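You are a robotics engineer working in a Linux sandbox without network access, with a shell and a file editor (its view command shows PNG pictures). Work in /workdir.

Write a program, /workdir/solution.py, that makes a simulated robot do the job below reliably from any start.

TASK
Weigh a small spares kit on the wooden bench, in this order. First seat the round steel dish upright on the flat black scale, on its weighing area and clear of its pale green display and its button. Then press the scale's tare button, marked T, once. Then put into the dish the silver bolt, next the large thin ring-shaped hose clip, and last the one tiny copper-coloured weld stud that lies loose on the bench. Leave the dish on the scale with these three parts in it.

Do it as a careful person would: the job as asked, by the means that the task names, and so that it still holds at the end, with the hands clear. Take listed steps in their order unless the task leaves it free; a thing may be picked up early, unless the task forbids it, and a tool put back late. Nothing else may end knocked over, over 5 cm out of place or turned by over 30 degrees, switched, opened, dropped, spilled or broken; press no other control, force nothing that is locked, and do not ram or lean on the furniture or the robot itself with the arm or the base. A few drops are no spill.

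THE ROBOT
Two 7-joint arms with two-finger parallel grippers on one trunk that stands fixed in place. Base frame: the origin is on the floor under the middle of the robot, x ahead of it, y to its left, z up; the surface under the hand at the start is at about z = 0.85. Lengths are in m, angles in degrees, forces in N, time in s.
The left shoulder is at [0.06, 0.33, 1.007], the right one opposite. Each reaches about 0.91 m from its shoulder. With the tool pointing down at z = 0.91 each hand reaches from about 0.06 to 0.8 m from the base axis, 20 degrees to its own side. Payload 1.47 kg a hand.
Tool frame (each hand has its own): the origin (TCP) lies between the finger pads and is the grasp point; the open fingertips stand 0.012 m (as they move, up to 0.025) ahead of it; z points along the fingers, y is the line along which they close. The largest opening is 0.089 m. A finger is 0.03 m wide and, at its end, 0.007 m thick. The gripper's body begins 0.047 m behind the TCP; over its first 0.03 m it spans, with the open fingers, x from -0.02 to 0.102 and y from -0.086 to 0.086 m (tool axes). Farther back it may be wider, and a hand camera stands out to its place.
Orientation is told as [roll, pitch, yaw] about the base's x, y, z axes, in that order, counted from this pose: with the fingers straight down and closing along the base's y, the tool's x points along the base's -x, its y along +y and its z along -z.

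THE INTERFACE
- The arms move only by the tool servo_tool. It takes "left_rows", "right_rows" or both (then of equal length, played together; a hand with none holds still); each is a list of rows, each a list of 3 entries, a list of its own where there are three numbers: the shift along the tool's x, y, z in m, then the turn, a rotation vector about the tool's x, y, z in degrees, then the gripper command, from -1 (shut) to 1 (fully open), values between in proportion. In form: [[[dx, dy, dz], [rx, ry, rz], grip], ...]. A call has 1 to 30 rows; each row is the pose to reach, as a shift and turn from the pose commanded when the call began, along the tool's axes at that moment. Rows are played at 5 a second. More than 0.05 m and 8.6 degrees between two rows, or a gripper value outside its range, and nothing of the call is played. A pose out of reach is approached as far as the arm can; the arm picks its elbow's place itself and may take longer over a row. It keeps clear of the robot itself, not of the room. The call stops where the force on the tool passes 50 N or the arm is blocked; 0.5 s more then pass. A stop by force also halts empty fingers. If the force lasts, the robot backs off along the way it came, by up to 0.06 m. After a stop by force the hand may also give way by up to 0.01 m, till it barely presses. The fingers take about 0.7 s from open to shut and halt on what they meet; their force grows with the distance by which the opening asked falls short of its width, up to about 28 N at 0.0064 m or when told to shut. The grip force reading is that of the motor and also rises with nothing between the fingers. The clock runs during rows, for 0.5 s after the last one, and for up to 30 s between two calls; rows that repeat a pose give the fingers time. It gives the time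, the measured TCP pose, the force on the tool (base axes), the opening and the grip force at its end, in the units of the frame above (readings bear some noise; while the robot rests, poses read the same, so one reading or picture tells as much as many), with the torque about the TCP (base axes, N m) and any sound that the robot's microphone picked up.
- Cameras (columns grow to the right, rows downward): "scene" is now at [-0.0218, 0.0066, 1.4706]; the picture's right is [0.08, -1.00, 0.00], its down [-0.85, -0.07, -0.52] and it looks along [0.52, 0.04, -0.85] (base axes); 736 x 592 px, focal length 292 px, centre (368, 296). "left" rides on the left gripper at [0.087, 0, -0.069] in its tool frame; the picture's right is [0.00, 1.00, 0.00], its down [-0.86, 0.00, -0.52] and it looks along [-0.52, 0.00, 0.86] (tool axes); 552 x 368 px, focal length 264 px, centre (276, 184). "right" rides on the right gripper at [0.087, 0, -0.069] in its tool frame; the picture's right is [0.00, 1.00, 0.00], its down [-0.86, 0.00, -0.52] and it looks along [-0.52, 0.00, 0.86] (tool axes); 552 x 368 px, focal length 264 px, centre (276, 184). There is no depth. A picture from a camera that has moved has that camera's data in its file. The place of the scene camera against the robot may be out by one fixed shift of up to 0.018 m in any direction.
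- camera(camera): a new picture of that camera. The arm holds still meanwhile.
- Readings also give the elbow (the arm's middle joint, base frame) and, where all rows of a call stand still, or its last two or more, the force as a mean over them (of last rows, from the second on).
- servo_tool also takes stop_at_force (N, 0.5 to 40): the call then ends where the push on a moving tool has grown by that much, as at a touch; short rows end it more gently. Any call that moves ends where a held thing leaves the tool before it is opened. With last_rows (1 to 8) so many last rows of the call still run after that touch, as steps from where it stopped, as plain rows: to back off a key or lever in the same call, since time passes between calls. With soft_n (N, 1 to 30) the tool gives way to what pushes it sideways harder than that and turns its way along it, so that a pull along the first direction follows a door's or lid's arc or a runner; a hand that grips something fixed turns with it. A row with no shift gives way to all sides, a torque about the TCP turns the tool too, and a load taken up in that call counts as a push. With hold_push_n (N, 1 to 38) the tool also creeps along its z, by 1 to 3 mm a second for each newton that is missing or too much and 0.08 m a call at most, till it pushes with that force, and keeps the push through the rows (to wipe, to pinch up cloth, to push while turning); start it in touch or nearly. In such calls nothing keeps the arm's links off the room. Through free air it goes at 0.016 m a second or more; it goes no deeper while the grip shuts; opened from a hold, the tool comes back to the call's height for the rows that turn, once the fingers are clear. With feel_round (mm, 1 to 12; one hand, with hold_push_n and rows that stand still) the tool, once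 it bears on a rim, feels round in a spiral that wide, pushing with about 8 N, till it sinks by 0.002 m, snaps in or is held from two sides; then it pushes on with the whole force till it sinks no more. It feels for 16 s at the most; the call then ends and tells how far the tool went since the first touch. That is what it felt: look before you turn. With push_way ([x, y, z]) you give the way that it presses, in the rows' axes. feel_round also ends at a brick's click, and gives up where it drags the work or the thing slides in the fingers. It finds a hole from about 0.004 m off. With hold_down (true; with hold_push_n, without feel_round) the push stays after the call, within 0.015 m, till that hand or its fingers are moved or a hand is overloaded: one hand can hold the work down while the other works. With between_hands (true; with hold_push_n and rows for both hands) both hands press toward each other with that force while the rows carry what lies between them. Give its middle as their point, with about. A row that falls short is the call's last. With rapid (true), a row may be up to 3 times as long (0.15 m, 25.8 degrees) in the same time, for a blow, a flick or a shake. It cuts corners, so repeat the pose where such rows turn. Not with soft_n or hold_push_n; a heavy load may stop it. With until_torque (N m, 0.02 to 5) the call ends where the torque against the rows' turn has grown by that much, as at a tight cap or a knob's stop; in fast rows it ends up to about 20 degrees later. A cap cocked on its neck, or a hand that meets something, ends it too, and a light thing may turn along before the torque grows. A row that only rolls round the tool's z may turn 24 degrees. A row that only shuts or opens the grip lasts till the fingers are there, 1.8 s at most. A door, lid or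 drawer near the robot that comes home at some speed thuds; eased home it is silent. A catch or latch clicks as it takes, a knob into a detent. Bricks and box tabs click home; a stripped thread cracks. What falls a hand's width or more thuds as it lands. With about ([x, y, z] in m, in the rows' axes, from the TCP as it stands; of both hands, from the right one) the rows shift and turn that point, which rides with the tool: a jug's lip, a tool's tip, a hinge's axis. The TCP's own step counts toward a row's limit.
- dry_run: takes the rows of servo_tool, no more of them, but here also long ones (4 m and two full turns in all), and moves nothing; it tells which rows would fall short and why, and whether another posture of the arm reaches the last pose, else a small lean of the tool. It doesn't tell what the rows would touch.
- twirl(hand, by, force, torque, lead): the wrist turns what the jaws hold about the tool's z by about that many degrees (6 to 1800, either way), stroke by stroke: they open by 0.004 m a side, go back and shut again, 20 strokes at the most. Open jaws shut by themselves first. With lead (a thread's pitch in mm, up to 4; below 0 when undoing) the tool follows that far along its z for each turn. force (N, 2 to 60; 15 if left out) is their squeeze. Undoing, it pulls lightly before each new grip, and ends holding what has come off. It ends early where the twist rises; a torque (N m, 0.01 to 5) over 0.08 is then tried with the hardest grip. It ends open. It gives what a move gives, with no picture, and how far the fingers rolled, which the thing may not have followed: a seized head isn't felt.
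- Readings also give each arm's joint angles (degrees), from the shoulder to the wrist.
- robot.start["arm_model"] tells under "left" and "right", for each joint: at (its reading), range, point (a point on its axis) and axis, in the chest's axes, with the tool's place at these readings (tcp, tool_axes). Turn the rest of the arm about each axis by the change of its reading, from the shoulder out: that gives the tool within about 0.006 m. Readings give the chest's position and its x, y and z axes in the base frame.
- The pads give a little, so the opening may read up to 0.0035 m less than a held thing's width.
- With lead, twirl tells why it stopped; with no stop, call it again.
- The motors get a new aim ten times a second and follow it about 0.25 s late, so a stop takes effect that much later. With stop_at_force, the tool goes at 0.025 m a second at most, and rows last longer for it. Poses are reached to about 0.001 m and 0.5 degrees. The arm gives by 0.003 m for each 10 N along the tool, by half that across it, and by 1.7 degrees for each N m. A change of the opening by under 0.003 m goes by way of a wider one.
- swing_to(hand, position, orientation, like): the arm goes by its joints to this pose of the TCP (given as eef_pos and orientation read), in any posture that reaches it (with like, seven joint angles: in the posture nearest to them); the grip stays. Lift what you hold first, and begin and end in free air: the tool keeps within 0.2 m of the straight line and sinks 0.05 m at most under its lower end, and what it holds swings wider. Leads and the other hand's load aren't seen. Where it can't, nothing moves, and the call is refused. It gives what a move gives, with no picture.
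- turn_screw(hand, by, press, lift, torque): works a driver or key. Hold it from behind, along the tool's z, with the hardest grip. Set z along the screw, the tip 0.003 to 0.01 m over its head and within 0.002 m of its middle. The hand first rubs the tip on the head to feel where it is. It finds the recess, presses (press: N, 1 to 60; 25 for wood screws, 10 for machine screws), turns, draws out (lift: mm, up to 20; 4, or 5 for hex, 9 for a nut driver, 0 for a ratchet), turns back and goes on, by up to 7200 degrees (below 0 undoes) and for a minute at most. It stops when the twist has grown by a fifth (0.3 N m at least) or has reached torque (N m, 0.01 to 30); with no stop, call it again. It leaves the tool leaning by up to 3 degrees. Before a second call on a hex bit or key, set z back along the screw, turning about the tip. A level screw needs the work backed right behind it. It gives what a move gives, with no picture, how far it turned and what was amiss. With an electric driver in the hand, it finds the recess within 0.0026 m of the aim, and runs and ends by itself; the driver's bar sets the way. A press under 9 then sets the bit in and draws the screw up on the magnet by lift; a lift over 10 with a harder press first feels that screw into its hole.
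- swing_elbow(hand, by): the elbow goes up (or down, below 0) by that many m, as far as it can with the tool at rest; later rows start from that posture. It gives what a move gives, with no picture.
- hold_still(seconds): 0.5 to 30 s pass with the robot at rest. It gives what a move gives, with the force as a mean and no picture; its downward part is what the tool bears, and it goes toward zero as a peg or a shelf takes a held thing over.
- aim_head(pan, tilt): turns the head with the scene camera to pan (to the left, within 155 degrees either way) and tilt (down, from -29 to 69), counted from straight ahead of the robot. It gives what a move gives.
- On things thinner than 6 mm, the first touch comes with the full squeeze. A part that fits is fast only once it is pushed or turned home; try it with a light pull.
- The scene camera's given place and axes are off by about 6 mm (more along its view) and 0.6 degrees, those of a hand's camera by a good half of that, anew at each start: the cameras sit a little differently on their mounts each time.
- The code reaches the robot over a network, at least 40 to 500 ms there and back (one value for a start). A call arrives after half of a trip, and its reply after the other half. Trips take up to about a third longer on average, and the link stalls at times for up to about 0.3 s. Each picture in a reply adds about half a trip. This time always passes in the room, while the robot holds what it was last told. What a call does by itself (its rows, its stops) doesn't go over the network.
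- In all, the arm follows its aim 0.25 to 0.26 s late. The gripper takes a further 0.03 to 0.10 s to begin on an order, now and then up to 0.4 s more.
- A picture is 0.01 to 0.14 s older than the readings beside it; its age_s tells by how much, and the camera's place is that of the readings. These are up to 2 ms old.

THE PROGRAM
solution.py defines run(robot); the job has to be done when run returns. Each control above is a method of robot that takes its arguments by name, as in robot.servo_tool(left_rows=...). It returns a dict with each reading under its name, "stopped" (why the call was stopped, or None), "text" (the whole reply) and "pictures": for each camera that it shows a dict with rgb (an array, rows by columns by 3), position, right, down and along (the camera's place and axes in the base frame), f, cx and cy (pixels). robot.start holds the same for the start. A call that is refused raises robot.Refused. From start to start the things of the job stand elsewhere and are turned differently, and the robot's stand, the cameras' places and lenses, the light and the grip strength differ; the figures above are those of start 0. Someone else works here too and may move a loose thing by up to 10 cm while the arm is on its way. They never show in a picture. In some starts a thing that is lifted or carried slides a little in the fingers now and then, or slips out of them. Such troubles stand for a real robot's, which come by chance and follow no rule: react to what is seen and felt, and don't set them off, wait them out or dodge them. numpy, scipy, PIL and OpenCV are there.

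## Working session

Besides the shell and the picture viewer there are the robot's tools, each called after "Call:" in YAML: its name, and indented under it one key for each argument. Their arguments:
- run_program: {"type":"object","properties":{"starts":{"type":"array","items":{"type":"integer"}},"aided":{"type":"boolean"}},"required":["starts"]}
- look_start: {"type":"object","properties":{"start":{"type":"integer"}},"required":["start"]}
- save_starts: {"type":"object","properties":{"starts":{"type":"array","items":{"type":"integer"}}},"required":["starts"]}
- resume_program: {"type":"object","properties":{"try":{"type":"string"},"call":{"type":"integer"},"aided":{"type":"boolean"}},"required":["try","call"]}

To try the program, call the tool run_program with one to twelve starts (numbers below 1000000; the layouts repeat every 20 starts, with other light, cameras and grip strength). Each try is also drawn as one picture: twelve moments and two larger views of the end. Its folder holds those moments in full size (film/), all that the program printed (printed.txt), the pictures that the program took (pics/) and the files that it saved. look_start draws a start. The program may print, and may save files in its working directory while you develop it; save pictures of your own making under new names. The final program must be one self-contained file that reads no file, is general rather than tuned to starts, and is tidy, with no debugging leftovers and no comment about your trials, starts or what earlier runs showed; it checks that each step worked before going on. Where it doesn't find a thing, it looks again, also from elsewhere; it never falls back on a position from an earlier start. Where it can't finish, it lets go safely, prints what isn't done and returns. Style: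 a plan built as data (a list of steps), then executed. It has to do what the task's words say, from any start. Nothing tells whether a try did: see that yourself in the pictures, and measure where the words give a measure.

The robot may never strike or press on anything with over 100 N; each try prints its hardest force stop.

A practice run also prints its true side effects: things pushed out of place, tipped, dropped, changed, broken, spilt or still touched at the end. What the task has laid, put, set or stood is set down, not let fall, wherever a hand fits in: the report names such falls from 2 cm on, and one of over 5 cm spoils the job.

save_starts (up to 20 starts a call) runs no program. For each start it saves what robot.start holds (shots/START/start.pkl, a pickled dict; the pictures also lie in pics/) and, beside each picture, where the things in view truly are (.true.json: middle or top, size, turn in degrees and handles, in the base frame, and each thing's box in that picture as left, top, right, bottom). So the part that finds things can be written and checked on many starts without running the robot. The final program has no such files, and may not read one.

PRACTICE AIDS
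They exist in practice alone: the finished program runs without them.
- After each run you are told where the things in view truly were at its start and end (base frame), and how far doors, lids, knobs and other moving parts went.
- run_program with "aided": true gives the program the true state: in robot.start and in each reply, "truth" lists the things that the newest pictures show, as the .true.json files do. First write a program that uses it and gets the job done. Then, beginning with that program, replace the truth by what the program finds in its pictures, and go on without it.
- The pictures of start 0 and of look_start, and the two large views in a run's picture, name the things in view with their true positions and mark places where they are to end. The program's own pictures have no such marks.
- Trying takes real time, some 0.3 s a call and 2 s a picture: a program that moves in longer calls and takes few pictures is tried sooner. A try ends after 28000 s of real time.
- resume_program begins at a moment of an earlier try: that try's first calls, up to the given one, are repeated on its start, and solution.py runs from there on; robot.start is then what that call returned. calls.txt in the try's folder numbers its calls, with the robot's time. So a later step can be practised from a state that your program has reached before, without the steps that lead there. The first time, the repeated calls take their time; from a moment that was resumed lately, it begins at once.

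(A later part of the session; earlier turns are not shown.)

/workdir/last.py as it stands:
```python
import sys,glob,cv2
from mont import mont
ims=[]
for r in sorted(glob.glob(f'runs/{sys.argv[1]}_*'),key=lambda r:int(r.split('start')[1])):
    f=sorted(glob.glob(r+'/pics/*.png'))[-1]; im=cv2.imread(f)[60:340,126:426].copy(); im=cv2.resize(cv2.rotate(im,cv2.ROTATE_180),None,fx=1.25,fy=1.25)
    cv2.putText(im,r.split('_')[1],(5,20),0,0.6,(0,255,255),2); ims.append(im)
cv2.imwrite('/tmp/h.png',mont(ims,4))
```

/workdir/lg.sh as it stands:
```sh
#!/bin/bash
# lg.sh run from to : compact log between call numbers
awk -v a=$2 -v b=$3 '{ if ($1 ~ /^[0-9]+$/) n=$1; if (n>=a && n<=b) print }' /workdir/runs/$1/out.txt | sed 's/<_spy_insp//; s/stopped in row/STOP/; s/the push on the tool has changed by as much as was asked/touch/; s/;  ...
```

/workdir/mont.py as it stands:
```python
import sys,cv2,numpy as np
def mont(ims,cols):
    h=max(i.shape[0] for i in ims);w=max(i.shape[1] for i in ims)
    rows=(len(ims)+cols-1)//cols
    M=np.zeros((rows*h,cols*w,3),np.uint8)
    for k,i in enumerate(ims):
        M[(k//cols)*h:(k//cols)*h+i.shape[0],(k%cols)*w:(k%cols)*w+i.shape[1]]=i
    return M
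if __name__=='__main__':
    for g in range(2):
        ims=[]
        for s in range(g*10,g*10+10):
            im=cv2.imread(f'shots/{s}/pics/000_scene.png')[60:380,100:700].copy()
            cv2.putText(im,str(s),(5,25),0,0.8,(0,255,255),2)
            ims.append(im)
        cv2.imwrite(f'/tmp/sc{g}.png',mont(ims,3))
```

Call:
run_program:
  starts: [212,213,214,215,216,217,218,219,222,225,228,231]

```text
start 212: the program ran to its end; ended at 274 s after 135 calls; force stops 0; side effects: none; picture: runs/025_start212/film.png
truly, at the start (base frame, m): steel parts dish middle [0.635, 0.197, 0.871], turned -89.0 degrees; parts scale pan top [0.668, 0.018, 0.868], turned -90.0 degrees; parts scale tare button middle [0.564, -0.037, 0.869], slid to -0.0 (shut 0.0, open 0.002); bolt middle [0.33, 0.181, 0.859], turned -107.0 degrees; parts dish top [0.635, 0.197, 0.864], turned -89.0 degrees; hose clip middle [0.39, -0.043, 0.856], turned 112.0 degrees; weld stud middle [0.394, 0.124, 0.853], turned -143.0 degrees; parts scale middle [0.65, 0.018, 0.859], turned -90.0 degrees; cross screwdriver middle [0.72, -0.182, 0.865], turned 2.0 degrees; spanner middle [0.72, -0.132, 0.854], turned 0.0 degrees; sample jug middle [0.68, 0.418, 0.922], turned -70.0 degrees
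truly, at the end (base frame, m): steel parts dish middle [0.669, 0.018, 0.889], turned -92.0 degrees; parts scale pan top [0.668, 0.018, 0.868], turned -90.0 degrees; parts scale tare button middle [0.564, -0.037, 0.869], slid to -0.0 (shut 0.0, open 0.002); bolt middle [0.644, 0.022, 0.891], turned -92.0 degrees; parts dish top [0.669, 0.018, 0.882], turned -92.0 degrees; hose clip middle [0.69, 0.031, 0.888], turned 102.0 degrees; marker pen middle [0.585, -0.54, 0.859], turned -87.0 degrees; sample jug middle [0.68, 0.418, 0.922], turned -70.0 degrees
truly, parts that move: parts scale tare button slides from 0 (shut) to 2 (open) mm: -0 at the start, -0 to -0 on the way, -0 at the end
 ['leave the dish on the scale; the scale reads 62 g'] 30

start 213: the program ran to its end; ended at 241 s after 121 calls; force stops 0; side effects: none; picture: runs/025_start213/film.png
truly, at the start (base frame, m): steel parts dish middle [0.504, 0.063, 0.871], turned -178.0 degrees; parts scale pan top [0.512, -0.14, 0.868], turned -90.0 degrees; parts scale tare button middle [0.408, -0.195, 0.869], slid to -0.0 (shut 0.0, open 0.002); bolt middle [0.306, 0.03, 0.859], turned -138.0 degrees; parts dish top [0.504, 0.063, 0.864], turned -178.0 degrees; hose clip middle [0.306, -0.186, 0.856], turned -173.0 degrees; weld stud middle [0.298, -0.437, 0.853], turned 98.0 degrees; sample jug middle [0.524, 0.26, 0.922], turned -70.0 degrees; parts scale middle [0.494, -0.14, 0.859], turned -90.0 degrees; cross screwdriver middle [0.564, -0.34, 0.865], turned 2.0 degrees; nut middle [0.634, 0.03, 0.854], turned -80.0 degrees; spanner middle [0.564, -0.29, 0.854], turned 0.0 degrees; washer middle [0.664, 0.08, 0.851], turned -90.0 degrees
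truly, at the end (base frame, m): steel parts dish middle [0.514, -0.143, 0.889], turned -178.0 degrees; parts scale pan top [0.512, -0.14, 0.868], turned -90.0 degrees; parts scale tare button middle [0.408, -0.195, 0.869], slid to -0.0 (shut 0.0, open 0.002); bolt middle [0.489, -0.14, 0.891], turned -91.0 degrees; parts dish top [0.514, -0.143, 0.882], turned -178.0 degrees; hose clip middle [0.526, -0.132, 0.888], turned -109.0 degrees; sample jug middle [0.524, 0.26, 0.922], turned -70.0 degrees; cross screwdriver middle [0.564, -0.34, 0.865], turned 2.0 degrees; marker pen middle [0.535, -0.64, 0.859], turned -87.0 degrees; spanner middle [0.564, -0.29, 0.854], turned 0.0 degrees; spare feed rail middle [0.694, -0.52, 0.861], turned -90.0 degrees; parts scale middle [0.494, -0.14, 0.859], turned -90.0 degrees
truly, parts that move: parts scale tare button slides from 0 (shut) to 2 (open) mm: -0 at the start, -0 to -0 on the way, -0 at the end; degreaser spray trigger turns from 0 (shut) to 20 (open) degrees: -0 at the start, -0 to -0 on the way, -0 at the end
 ['leave the dish on the scale; the scale reads 62 g'] 30

start 214: the program ran to its end; ended at 261 s after 142 calls; force stops 0; side effects: none; picture: runs/025_start214/film.png
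truly, at the start (base frame, m): steel parts dish middle [0.502, 0.18, 0.871], turned -90.0 degrees; parts scale pan top [0.54, -0.04, 0.868], turned -90.0 degrees; parts scale tare button middle [0.436, -0.095, 0.869], slid to -0.0 (shut 0.0, open 0.002); bolt middle [0.346, 0.196, 0.859], turned 170.0 degrees; parts dish top [0.502, 0.18, 0.864], turned -90.0 degrees; hose clip middle [0.342, 0.089, 0.856], turned 111.0 degrees; weld stud middle [0.383, -0.047, 0.853], turned 116.0 degrees; parts scale middle [0.522, -0.04, 0.859], turned -90.0 degrees; cross screwdriver middle [0.592, -0.24, 0.865], turned 2.0 degrees; spanner middle [0.592, -0.19, 0.854], turned 0.0 degrees; sample jug middle [0.552, 0.36, 0.922], turned -70.0 degrees
truly, at the end (base frame, m): steel parts dish middle [0.541, -0.039, 0.889], turned -91.0 degrees; parts scale pan top [0.54, -0.04, 0.868], turned -90.0 degrees; parts scale tare button middle [0.436, -0.095, 0.869], slid to -0.0 (shut 0.0, open 0.002); bolt middle [0.508, -0.04, 0.889], turned 85.0 degrees; parts dish top [0.541, -0.039, 0.882], turned -91.0 degrees; hose clip middle [0.547, -0.03, 0.888], turned -129.0 degrees; sample jug middle [0.552, 0.36, 0.922], turned -70.0 degrees; marker pen middle [0.585, -0.54, 0.859], turned -87.0 degrees; cross screwdriver middle [0.592, -0.24, 0.865], turned 2.0 degrees; spare feed rail middle [0.722, -0.42, 0.861], turned -90.0 degrees; spanner middle [0.592, -0.19, 0.854], turned 0.0 degrees
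truly, parts that move: parts scale tare button slides from 0 (shut) to 2 (open) mm: -0 at the start, -0 to -0 on the way, -0 at the end
the bolt into the dish:it slipped out of the fingers ['leave the dish on the scale; the scale reads 62 g'] 34

start 215: the program ran to its end; ended at 324 s after 139 calls; force stops 0; side effects: none; picture: runs/025_start215/film.png
truly, at the start (base frame, m): steel parts dish middle [0.632, 0.057, 0.871], turned -166.0 degrees; parts scale pan top [0.668, -0.137, 0.868], turned -90.0 degrees; parts scale tare button middle [0.564, -0.192, 0.869], slid to -0.0 (shut 0.0, open 0.002); bolt middle [0.329, 0.168, 0.859], turned 166.0 degrees; parts dish top [0.632, 0.057, 0.864], turned -166.0 degrees; hose clip middle [0.352, -0.147, 0.856], turned 151.0 degrees; sample jug middle [0.68, 0.263, 0.922], turned -70.0 degrees; parts scale middle [0.65, -0.137, 0.859], turned -90.0 degrees
truly, at the end (base frame, m): steel parts dish middle [0.671, -0.136, 0.889], turned -163.0 degrees; parts scale pan top [0.668, -0.137, 0.868], turned -90.0 degrees; parts scale tare button middle [0.564, -0.192, 0.869], slid to -0.0 (shut 0.0, open 0.002); bolt middle [0.643, -0.136, 0.891], turned 89.0 degrees; parts dish top [0.671, -0.136, 0.882], turned -163.0 degrees; hose clip middle [0.677, -0.123, 0.888], turned -122.0 degrees; marker pen middle [0.585, -0.59, 0.859], turned -87.0 degrees; sample jug middle [0.68, 0.263, 0.922], turned -70.0 degrees; cross screwdriver middle [0.72, -0.337, 0.865], turned 2.0 degrees; spanner middle [0.72, -0.287, 0.854], turned 0.0 degrees
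truly, parts that move: parts scale tare button slides from 0 (shut) to 2 (open) mm: -0 at the start, -0 to -0 on the way, -0 at the end; degreaser spray trigger turns from 0 (shut) to 20 (open) degrees: -0 at the start, -0 to -0 on the way, -0 at the end
 ['leave the dish on the scale; the scale reads 62 g'] 34

start 216: the program ran to its end; ended at 316 s after 155 calls; force stops 0; side effects: none; picture: runs/025_start216/film.png
truly, at the start (base frame, m): steel parts dish middle [0.6, 0.13, 0.871], turned -90.0 degrees; parts scale pan top [0.638, -0.09, 0.868], turned -90.0 degrees; parts scale tare button middle [0.534, -0.145, 0.869], slid to -0.0 (shut 0.0, open 0.002); bolt middle [0.432, 0.071, 0.859], turned -91.0 degrees; parts dish top [0.6, 0.13, 0.864], turned -90.0 degrees; hose clip middle [0.367, 0.04, 0.856], turned -53.0 degrees; weld stud middle [0.323, -0.341, 0.853], turned -101.0 degrees; parts scale middle [0.62, -0.09, 0.859], turned -90.0 degrees; sample jug middle [0.65, 0.31, 0.922], turned -70.0 degrees
truly, at the end (base frame, m): steel parts dish middle [0.637, -0.089, 0.889], turned -96.0 degrees; parts scale pan top [0.638, -0.09, 0.868], turned -90.0 degrees; parts scale tare button middle [0.534, -0.145, 0.869], slid to -0.0 (shut 0.0, open 0.002); bolt middle [0.613, -0.085, 0.891], turned -91.0 degrees; parts dish top [0.637, -0.089, 0.882], turned -96.0 degrees; hose clip middle [0.664, -0.082, 0.888], turned 66.0 degrees; sample jug middle [0.65, 0.31, 0.922], turned -70.0 degrees; marker pen middle [0.585, -0.59, 0.859], turned -87.0 degrees; cross screwdriver middle [0.69, -0.29, 0.865], turned 2.0 degrees; spanner middle [0.69, -0.24, 0.854], turned 0.0 degrees
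truly, parts that move: parts scale tare button slides from 0 (shut) to 2 (open) mm: -0 at the start, -0 to -0 on the way, -0 at the end; degreaser spray trigger turns from 0 (shut) to 20 (open) degrees: -0 at the start, -0 to -0 on the way, -0 at the end
 ['leave the dish on the scale; the scale reads 62 g'] 36

start 217: the program ran to its end; ended at 268 s after 142 calls; force stops 0; side effects: none; picture: runs/025_start217/film.png
truly, at the start (base frame, m): steel parts dish middle [0.498, 0.161, 0.871], turned 171.0 degrees; parts scale pan top [0.601, -0.04, 0.868], turned -90.0 degrees; parts scale tare button middle [0.497, -0.095, 0.869], slid to -0.0 (shut 0.0, open 0.002); bolt middle [0.344, 0.163, 0.859], turned 54.0 degrees; parts dish top [0.498, 0.161, 0.864], turned 171.0 degrees; hose clip middle [0.384, -0.201, 0.856], turned 149.0 degrees; weld stud middle [0.352, -0.12, 0.853], turned 147.0 degrees; parts scale middle [0.583, -0.04, 0.859], turned -90.0 degrees; sample jug middle [0.613, 0.36, 0.922], turned -70.0 degrees; cross screwdriver middle [0.653, -0.24, 0.865], turned 2.0 degrees; spanner middle [0.653, -0.19, 0.854], turned 0.0 degrees; nut middle [0.723, 0.13, 0.854], turned -80.0 degrees
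truly, at the end (base frame, m): steel parts dish middle [0.602, -0.04, 0.889], turned 164.0 degrees; parts scale pan top [0.601, -0.04, 0.868], turned -90.0 degrees; parts scale tare button middle [0.497, -0.095, 0.869], slid to -0.0 (shut 0.0, open 0.002); bolt middle [0.577, -0.038, 0.891], turned 84.0 degrees; parts dish top [0.602, -0.04, 0.882], turned 164.0 degrees; hose clip middle [0.614, -0.031, 0.888], turned -108.0 degrees; sample jug middle [0.613, 0.36, 0.922], turned -70.0 degrees; marker pen middle [0.585, -0.54, 0.859], turned -87.0 degrees; cross screwdriver middle [0.653, -0.24, 0.865], turned 2.0 degrees; spanner middle [0.653, -0.19, 0.854], turned 0.0 degrees
truly, parts that move: parts scale tare button slides from 0 (shut) to 2 (open) mm: -0 at the start, -0 to -0 on the way, -0 at the end; degreaser spray trigger turns from 0 (shut) to 20 (open) degrees: -0 at the start, -0 to -0 on the way, -0 at the end
 the dish on the scale:the dish is not where it was seen ['leave the dish on the scale; the scale reads 62 g'] 34

start 218: the program ran to its end; ended at 240 s after 131 calls; force stops 0; side effects: none; picture: runs/025_start218/film.png
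truly, at the start (base frame, m): steel parts dish middle [0.369, 0.171, 0.871], turned -107.0 degrees; parts scale pan top [0.602, -0.09, 0.868], turned -90.0 degrees; parts scale tare button middle [0.498, -0.145, 0.869], slid to -0.0 (shut 0.0, open 0.002); bolt middle [0.387, 0.027, 0.859], turned 169.0 degrees; parts dish top [0.369, 0.171, 0.864], turned -107.0 degrees; hose clip middle [0.43, -0.076, 0.856], turned -1.0 degrees; weld stud middle [0.447, -0.158, 0.853], turned -136.0 degrees; parts scale middle [0.584, -0.09, 0.859], turned -90.0 degrees; sample jug middle [0.614, 0.31, 0.922], turned -70.0 degrees; cross screwdriver middle [0.654, -0.29, 0.865], turned 2.0 degrees; spanner middle [0.654, -0.24, 0.854], turned 0.0 degrees
truly, at the end (base frame, m): steel parts dish middle [0.604, -0.089, 0.889], turned -107.0 degrees; parts scale pan top [0.602, -0.09, 0.868], turned -90.0 degrees; parts scale tare button middle [0.498, -0.145, 0.869], slid to -0.0 (shut 0.0, open 0.002); bolt middle [0.576, -0.087, 0.891], turned 89.0 degrees; parts dish top [0.604, -0.089, 0.882], turned -107.0 degrees; hose clip middle [0.627, -0.082, 0.888], turned 66.0 degrees; weld stud middle [0.604, -0.114, 0.885], turned -59.0 degrees; sample jug middle [0.614, 0.31, 0.922], turned -70.0 degrees; marker pen middle [0.585, -0.59, 0.859], turned -87.0 degrees; cross screwdriver middle [0.654, -0.29, 0.865], turned 2.0 degrees; spanner middle [0.654, -0.24, 0.854], turned 0.0 degrees; spare feed rail middle [0.784, -0.47, 0.861], turned -90.0 degrees
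truly, parts that move: parts scale tare button slides from 0 (shut) to 2 (open) mm: -0 at the start, -0 to -0 on the way, -0 at the end
 the dish on the scale:the dish is not where it was seen ['leave the dish on the scale; the scale reads 62 g'] 34

start 219: the program ran to its end; ended at 281 s after 139 calls; force stops 0; side effects: none; picture: runs/025_start219/film.png
truly, at the start (base frame, m): steel parts dish middle [0.61, 0.155, 0.871], turned -79.0 degrees; parts scale pan top [0.601, -0.04, 0.868], turned -90.0 degrees; parts scale tare button middle [0.497, -0.095, 0.869], slid to -0.0 (shut 0.0, open 0.002); bolt middle [0.405, 0.137, 0.859], turned 113.0 degrees; parts dish top [0.61, 0.155, 0.864], turned -79.0 degrees; hose clip middle [0.363, -0.127, 0.856], turned 102.0 degrees; weld stud middle [0.348, -0.178, 0.853], turned 43.0 degrees; parts scale middle [0.583, -0.04, 0.859], turned -90.0 degrees; cross screwdriver middle [0.653, -0.24, 0.865], turned 2.0 degrees; spanner middle [0.653, -0.19, 0.854], turned 0.0 degrees; sample jug middle [0.613, 0.36, 0.922], turned -70.0 degrees
truly, at the end (base frame, m): steel parts dish middle [0.601, -0.041, 0.889], turned -78.0 degrees; parts scale pan top [0.601, -0.04, 0.868], turned -90.0 degrees; parts scale tare button middle [0.497, -0.095, 0.869], slid to -0.0 (shut 0.0, open 0.002); bolt middle [0.574, -0.04, 0.891], turned 88.0 degrees; parts dish top [0.601, -0.041, 0.882], turned -78.0 degrees; hose clip middle [0.609, -0.029, 0.888], turned -115.0 degrees; sample jug middle [0.613, 0.36, 0.922], turned -70.0 degrees; marker pen middle [0.585, -0.54, 0.859], turned -87.0 degrees; cross screwdriver middle [0.653, -0.24, 0.865], turned 2.0 degrees; spanner middle [0.653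, -0.19, 0.854], turned 0.0 degrees; spare feed rail middle [0.783, -0.42, 0.861], turned -90.0 degrees
truly, parts that move: parts scale tare button slides from 0 (shut) to 2 (open) mm: -0 at the start, -0 to -0 on the way, -0 at the end; degreaser spray trigger turns from 0 (shut) to 20 (open) degrees: -0 at the start, -0 to -0 on the way, -0 at the end
 ['leave the dish on the scale; the scale reads 62 g'] 30

start 222: the program ran to its end; ended at 363 s after 176 calls; force stops 0; side effects: none; picture: runs/025_start222/film.png
truly, at the start (base frame, m): steel parts dish middle [0.68, 0.243, 0.871], turned -90.0 degrees; parts scale pan top [0.718, 0.023, 0.868], turned -90.0 degrees; parts scale tare button middle [0.614, -0.032, 0.869], slid to -0.0 (shut 0.0, open 0.002); bolt middle [0.426, 0.32, 0.859], turned 117.0 degrees; parts dish top [0.68, 0.243, 0.864], turned -90.0 degrees; hose clip middle [0.412, 0.145, 0.856], turned -49.0 degrees; weld stud middle [0.554, -0.155, 0.853], turned 97.0 degrees; parts scale middle [0.7, 0.023, 0.859], turned -90.0 degrees; sample jug middle [0.73, 0.423, 0.922], turned -70.0 degrees
truly, at the end (base frame, m): steel parts dish middle [0.719, 0.023, 0.889], turned -96.0 degrees; parts scale pan top [0.718, 0.023, 0.868], turned -90.0 degrees; bolt middle [0.691, 0.022, 0.891], turned 88.0 degrees; parts dish top [0.719, 0.023, 0.882], turned -96.0 degrees; hose clip middle [0.732, 0.032, 0.888], turned -82.0 degrees; marker pen middle [0.635, -0.54, 0.859], turned -87.0 degrees; sample jug middle [0.73, 0.423, 0.922], turned -70.0 degrees
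truly, parts that move: parts scale tare button slides from 0 (shut) to 2 (open) mm: -0 at the start, -0 to -0 on the way, -0 at the end
 the dish on the scale:the dish is not where it was seen | the bolt into the dish:it slipped out of the fingers ['leave the dish on the scale; the scale reads 62 g'] 45

start 225: the program ran to its end; ended at 238 s after 125 calls; force stops 0; side effects: none; picture: runs/025_start225/film.png
truly, at the start (base frame, m): steel parts dish middle [0.521, 0.051, 0.871], turned -102.0 degrees; parts scale pan top [0.601, -0.14, 0.868], turned -90.0 degrees; parts scale tare button middle [0.497, -0.195, 0.869], slid to -0.0 (shut 0.0, open 0.002); bolt middle [0.411, -0.133, 0.859], turned -4.0 degrees; parts dish top [0.521, 0.051, 0.864], turned -102.0 degrees; hose clip middle [0.393, -0.228, 0.856], turned -75.0 degrees; weld stud middle [0.45, -0.217, 0.853], turned -148.0 degrees; parts scale middle [0.583, -0.14, 0.859], turned -90.0 degrees; sample jug middle [0.613, 0.26, 0.922], turned -70.0 degrees; nut middle [0.723, 0.03, 0.854], turned -80.0 degrees; cross screwdriver middle [0.653, -0.34, 0.865], turned 2.0 degrees; spanner middle [0.653, -0.29, 0.854], turned 0.0 degrees; washer middle [0.753, 0.08, 0.851], turned -90.0 degrees
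truly, at the end (base frame, m): steel parts dish middle [0.598, -0.138, 0.889], turned -102.0 degrees; parts scale pan top [0.601, -0.14, 0.868], turned -90.0 degrees; parts scale tare button middle [0.497, -0.195, 0.869], slid to -0.0 (shut 0.0, open 0.002); bolt middle [0.572, -0.132, 0.891], turned -91.0 degrees; parts dish top [0.598, -0.138, 0.882], turned -102.0 degrees; hose clip middle [0.615, -0.132, 0.888], turned 63.0 degrees; sample jug middle [0.613, 0.26, 0.922], turned -70.0 degrees; cross screwdriver middle [0.653, -0.34, 0.865], turned 2.0 degrees; marker pen middle [0.635, -0.64, 0.859], turned -87.0 degrees; spanner middle [0.653, -0.29, 0.854], turned 0.0 degrees; parts scale middle [0.583, -0.14, 0.859], turned -90.0 degrees
truly, parts that move: parts scale tare button slides from 0 (shut) to 2 (open) mm: -0 at the start, -0 to -0 on the way, -0 at the end; degreaser spray trigger turns from 0 (shut) to 20 (open) degrees: -0 at the start, -0 to -0 on the way, -0 at the end
 ['leave the dish on the scale; the scale reads 62 g'] 30

start 228: the program ran to its end; ended at 335 s after 172 calls; force stops 0; side effects: none; picture: runs/025_start228/film.png
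truly, at the start (base frame, m): steel parts dish middle [0.587, 0.13, 0.871], turned -90.0 degrees; parts scale pan top [0.625, -0.09, 0.868], turned -90.0 degrees; parts scale tare button middle [0.521, -0.145, 0.869], slid to -0.0 (shut 0.0, open 0.002); bolt middle [0.463, 0.191, 0.859], turned 112.0 degrees; parts dish top [0.587, 0.13, 0.864], turned -90.0 degrees; hose clip middle [0.386, 0.119, 0.856], turned 35.0 degrees; parts scale middle [0.607, -0.09, 0.859], turned -90.0 degrees; sample jug middle [0.637, 0.31, 0.922], turned -70.0 degrees; cross screwdriver middle [0.677, -0.29, 0.865], turned 2.0 degrees; spanner middle [0.677, -0.24, 0.854], turned 0.0 degrees
truly, at the end (base frame, m): steel parts dish middle [0.625, -0.089, 0.889], turned -92.0 degrees; parts scale pan top [0.625, -0.09, 0.868], turned -90.0 degrees; parts scale tare button middle [0.521, -0.145, 0.869], slid to -0.0 (shut 0.0, open 0.002); bolt middle [0.634, -0.099, 0.891], turned 88.0 degrees; parts dish top [0.625, -0.089, 0.882], turned -92.0 degrees; hose clip middle [0.625, -0.083, 0.892], turned 138.0 degrees; sample jug middle [0.637, 0.31, 0.922], turned -70.0 degrees; marker pen middle [0.585, -0.59, 0.859], turned -87.0 degrees; cross screwdriver middle [0.677, -0.29, 0.865], turned 2.0 degrees; spanner middle [0.677, -0.24, 0.854], turned 0.0 degrees
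truly, parts that move: parts scale tare button slides from 0 (shut) to 2 (open) mm: -0 at the start, -0 to -0 on the way, -0 at the end
ose clip into the dish:it slipped out of the fingers | ose clip into the dish:it slipped out of the fingers ['leave the dish on the scale; the scale reads 62 g'] 37

start 231: the program ran to its end; ended at 264 s after 133 calls; force stops 0; side effects: none; picture: runs/025_start231/film.png
truly, at the start (base frame, m): steel parts dish middle [0.56, 0.193, 0.871], turned 9.0 degrees; parts scale pan top [0.618, -0.001, 0.868], turned -90.0 degrees; parts scale tare button middle [0.514, -0.056, 0.869], slid to -0.0 (shut 0.0, open 0.002); bolt middle [0.31, 0.329, 0.859], turned -89.0 degrees; parts dish top [0.56, 0.193, 0.864], turned 9.0 degrees; hose clip middle [0.336, -0.037, 0.856], turned 5.0 degrees; weld stud middle [0.442, -0.142, 0.853], turned -169.0 degrees; parts scale middle [0.6, -0.001, 0.859], turned -90.0 degrees; cross screwdriver middle [0.67, -0.201, 0.865], turned 2.0 degrees; sample jug middle [0.63, 0.399, 0.922], turned -70.0 degrees; spanner middle [0.67, -0.151, 0.854], turned 0.0 degrees
truly, at the end (base frame, m): steel parts dish middle [0.62, -0.002, 0.889], turned 6.0 degrees; parts scale pan top [0.618, -0.001, 0.868], turned -90.0 degrees; parts scale tare button middle [0.514, -0.056, 0.869], slid to -0.0 (shut 0.0, open 0.002); bolt middle [0.593, -0.001, 0.891], turned -91.0 degrees; parts dish top [0.62, -0.002, 0.882], turned 6.0 degrees; hose clip middle [0.642, 0.006, 0.888], turned 64.0 degrees; sample jug middle [0.63, 0.399, 0.922], turned -70.0 degrees; marker pen middle [0.535, -0.59, 0.859], turned -87.0 degrees; cross screwdriver middle [0.67, -0.201, 0.865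], turned 2.0 degrees
truly, parts that move: parts scale tare button slides from 0 (shut) to 2 (open) mm: -0 at the start, -0 to -0 on the way, -0 at the end
 ['leave the dish on the scale; the scale reads 62 g'] 30
```

```bash
cd /workdir; python3 last.py 025; for s in 214 222 228; do echo == $s; grep -B2 "slipped" runs/025_start$s/out.txt | cut -c1-200; grep -E "TRACE" runs/025_start$s/out.txt | cut -c1-150; done
```

```text
== 214
70 127.1 right move<add_part:bolt [0.3437, 0.1952, 0.914] [0, 0, -8] w 0.0094 gf 27.9 F [0.1, 0.6, 0.1] [48, 28, 17, 89, -9, 64, -105]
71 130.7 right move<add_part:bolt [0.5054, 0.0187, 0.9496] [0, 0, -90] w 0.0 gf 22.7 F [1.9, -0.7, 0.1] [38, 19, 0, 95, 0, 66, -52] stopped in row 15 (right hand): the held thing left the tool; the co
put the bolt into the dish: it slipped out of the fingers
== 222
96 196.6 left move<add_part:bolt [0.4224, 0.3224, 0.9156] [0, 0, 121] w 0.0095 gf 27.8 F [0.4, -0.5, -0.1] [-8, -17, 9, 143, 3, 54, -60]
97 200.3 left move<add_part:bolt [0.6749, 0.1271, 0.9477] [-1, 0, 89] w 0.0003 gf 22.9 F [0.8, -1.6, -0.3] [7, 37, 17, 69, -10, 74, -68] stopped in row 15 (left hand): the held thing left the tool; th
put the bolt into the dish: it slipped out of the fingers
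== 228
100 195.5 right move<add_part:hose clip [0.38, 0.1232, 0.9147] [0, 0, -50] w 0.0419 gf 27.4 F [-0.4, -0.1, -0.1] [50, 19, 6, 101, -2, 60, -74]
101 197.6 right move<add_part:hose clip [0.5032, 0.0649, 0.9357] [0, 0, -32] w 0.0 gf 22.6 F [0.4, -1.2, 0.5] [38, 25, 5, 89, -3, 66, -105] stopped in row 8 (right hand): the held thing left the tool;
put the hose clip into the dish: it slipped out of the fingers
--
117 225.6 right move<add_part:hose clip [0.4108, 0.1221, 0.914] [0, 0, -47] w 0.0419 gf 28.3 F [-0.4, -0.1, -0.7] [46, 22, 7, 96, -3, 62, -78]
118 228.7 right move<add_part:hose clip [0.6166, -0.0435, 0.9477] [0, 0, -21] w 0.0002 gf 23.0 F [1.1, -0.6, 0.4] [22, 33, 7, 75, -4, 72, -130] stopped in row 13 (right hand): the held thing left the 
put the hose clip into the dish: it slipped out of the fingers
     TRACE hose clip (array([0.558, 0.008]), array([0.037, 0.097]), 0.85, 1027, array([0.057, 0.045]))
```

View /tmp/h.png

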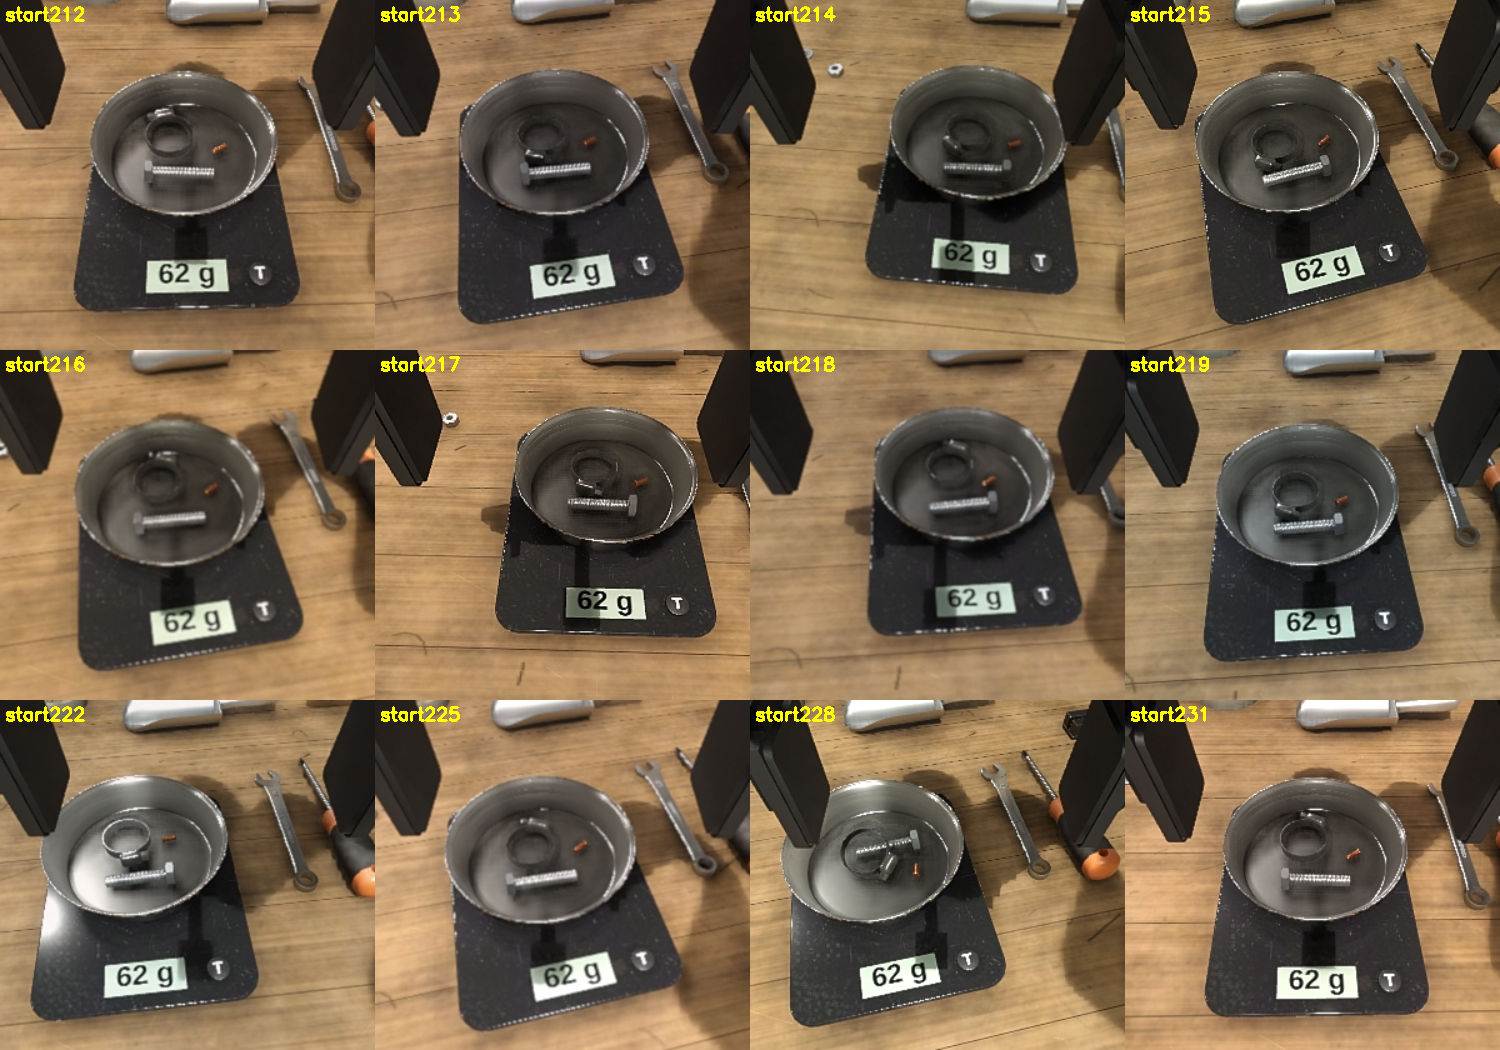

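```bash
cd /workdir; ./lg.sh 025_start228 118 146 190 | grep -v "find " ; python3 - <<'E'
import glob,re
import numpy as np
for r in sorted(glob.glob('/workdir/runs/02[45]_*')):
    F=[(np.linalg.norm(eval(m.group(2))),m.group(1)) for m in re.finditer(r'^(\d+) .* F (\[.*?\])',open(r+'/out.txt').read(),re.M)]
    print(r[-3:],round(max(F)[0],1),max(F)[1],end=' | ')
E
```

```text
118 228.7 right move<add_part:hose clip [0.6166, -0.0435, 0.9477] [0, 0, -21] w 0.0002 gf 23.0 F [1.1, -0.6, 0.4] [22, 33, 7, 75, -4, 72, -130] STOP 13 (right hand): the held thing left the 
put the hose clip into the dish: it slipped out of the fingers
119 230.1 right move<let_go<withdraw [0.6153, -0.0405, 0.9984] [0, 0, -21] w 0.0002 gf 22.3 F [0.3, -0.1, 0.1] [23, 32, 7, 68, -4, 80, -130]
120 231.9 right move<travel<look_from [0.5307, -0.0894, 1.0422] [0, 0, -9] w 0.0889 gf 0.0 F [0.0, 0.3, 0.9] [18, 10, 10, 93, -2, 77, -143]
121 pic 28 right look_from<look_at<inspect_scale
     SCALE [ 0.5209 -0.0896] -0.1 47 g offset 0.0084 0.78
122 234.4 right move<travel<look_from:hose clip [0.5969, -0.0403, 1.0405] [0, 0, -8] w 0.0889 gf 0.0 F [0.2, 0.3, -0.3] [21, 29, 11, 65, -5, 86, -141]
123 pic 29 right look_from<look_at<awkward_grips:hose clip
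124 238.4 right move<travel<park:hose clip [0.4026, -0.4502, 1.0936] [0, 0, -64] w 0.0889 gf 0.1 F [-0.3, -0.1, -0.5] [-4, -23, -12, 118, -4, 84, -131]
125 239.3 right raise_elbow<park<use:hose clip [0.4026, -0.4505, 1.0933] [0, 0, -64] w 0.0889 gf 0.1 F [0.1, 0.8, 1.1] [-4, -23, -12, 118, -4, 84, -131] right hand out of reach, approached a
126 242.5 left move<travel<look_from:hose clip [0.5914, 0.0549, 1.0449] [0, 0, 9] w 0.0886 gf 0.1 F [0.9, 0.2, 0.8] [8, 28, 28, 70, -12, 85, -137]
127 pic 30 left look_from<trace<_spy_tr:hose clip
     TRACE hose clip (array([0.558, 0.008]), array([0.037, 0.097]), 0.85, 1027, array([0.057, 0.045]))
128 247.2 left move<travel<park:hose clip [0.4002, 0.4517, 1.0926] [0, 0, 64] w 0.0886 gf 0.1 F [0.9, -0.1, 0.3] [-25, -22, 4, 118, 2, 84, -137]
129 248.1 left raise_elbow<park<use:hose clip [0.4006, 0.4517, 1.0927] [0, 0, 64] w 0.0886 gf 0.0 F [0.1, -0.3, 0.6] [-25, -22, 4, 118, 2, 84, -137] left hand out of reach, approached as far
     PLAN 12 right [ 5.5800e-01  1.6000e-02  8.5000e-01 -9.0126e+01  0.0000e+00  0.0000e+00] 0.058 0.082 cpu 1.0
131 251.8 right move<travel<pick_up:hose clip [0.5591, 0.0159, 1.0435] [0, 0, -90] w 0.082 gf 0.1 F [0.0, 0.1, 0.2] [23, 29, 18, 67, -9, 86, -50]
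132 258.4 right feel<descend<pick_up:hose clip [0.5584, 0.015, 0.9092] [0, 0, -90] w 0.082 gf 0.1 F [-0.5, 0.8, -0.4] [21, 30, 17, 86, -10, 65, -50]
133 259.2 right move<pick_up<add_part:hose clip [0.5584, 0.0162, 0.9003] [0, 0, -90] w 0.082 gf 0.1 F [0.0, 0.2, 0.9] [21, 31, 17, 88, -10, 63, -49]
134 262.5 right feel<pick_up<add_part:hose clip [0.5583, 0.0153, 0.8652] [0, 0, -90] w 0.082 gf 0.0 F [-0.8, 0.5, 0.7] [21, 33, 17, 90, -10, 59, -48] STOP 14 (right hand): the force on the t
135 263.3 right move<pick_up<add_part:hose clip [0.5574, 0.0151, 0.8722] [0, 0, -90] w 0.082 gf 0.0 F [-0.6, 0.3, 0.3] [21, 32, 17, 90, -10, 60, -49]
136 265.0 right grip<pick_up<add_part:hose clip [0.5576, 0.015, 0.873] [0, 0, -90] w 0.0512 gf 28.1 F [0.6, -0.8, 2.6] [21, 32, 17, 90, -10, 60, -48]
137 267.3 right move<add_part:hose clip [0.5487, 0.0337, 0.9603] [0, 0, -90] w 0.0512 gf 27.1 F [-0.7, 0.1, -0.6] [23, 29, 18, 80, -9, 72, -48]
138 269.9 right move<add_part:hose clip [0.6344, -0.0803, 0.9598] [0, 0, -20] w 0.0506 gf 26.0 F [0.6, 0.8, -0.5] [5, 34, 27, 74, -15, 75, -128]
139 273.7 right feel<add_part:hose clip [0.6337, -0.081, 0.9177] [0, 0, -20] w 0.0506 gf 26.4 F [0.4, -0.6, 0.9] [5, 36, 26, 79, -16, 69, -128] STOP 16 (right hand): the force on the tool ch
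140 274.5 right move<add_part:hose clip [0.6337, -0.0811, 0.9185] [0, 0, -20] w 0.0506 gf 26.1 F [0.5, 0.0, 0.0] [5, 35, 26, 79, -16, 69, -128]
141 275.5 right grip<let_go<add_part:hose clip [0.6339, -0.081, 0.9194] [0, 0, -20] w 0.0604 gf 0.6 F [0.5, 0.7, 0.9] [5, 35, 26, 79, -16, 69, -128]
142 276.7 right move<let_go<add_part:hose clip [0.6327, -0.0805, 0.9678] [0, 0, -20] w 0.0604 gf 0.1 F [1.0, 0.5, 0.3] [5, 34, 27, 73, -15, 76, -128]
143 278.7 right move<travel<look_from [0.5114, -0.0584, 1.0431] [0, 0, -5] w 0.089 gf 0.1 F [0.0, -0.3, 0.9] [1, 11, 34, 93, -6, 77, -139]
144 pic 31 right look_from<look_at<inspect_scale
     SCALE [ 0.5205 -0.0891] 0.1 60 g offset 0.0088 0.83
Done: put the hose clip into the dish; the scale reads 60 g
145 282.9 right move<travel<park:weld stud [0.4021, -0.4506, 1.0956] [0, 0, -64] w 0.089 gf 0.0 F [0.8, 0.4, -0.1] [-24, -22, 4, 118, 1, 85, -137]
146 283.9 right raise_elbow<park<use:weld stud [0.4021, -0.4501, 1.0956] [0, 0, -64] w 0.089 gf 0.0 F [0.1, 0.6, 0.2] [-24, -22, 4, 118, 1, 85, -136] right hand out of reach, approached as f
200 3.6 42 | 201 2.7 41 | 202 3.3 55 | 203 4.2 2 | 204 1.8 98 | 205 9.9 113 | 206 2.7 56 | 207 3.7 41 | 208 2.9 40 | 209 2.8 42 | 210 3.4 41 | 211 3.2 52 | 212 3.6 41 | 213 3.4 40 | 214 2.9 41 | 215 3.4 59 | 216 3.1 45 | 217 3.6 52 | 218 3.4 50 | 219 3.2 47 | 222 3.2 65 | 225 3.4 42 | 228 3.1 41 | 231 3.9 41 | 
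```

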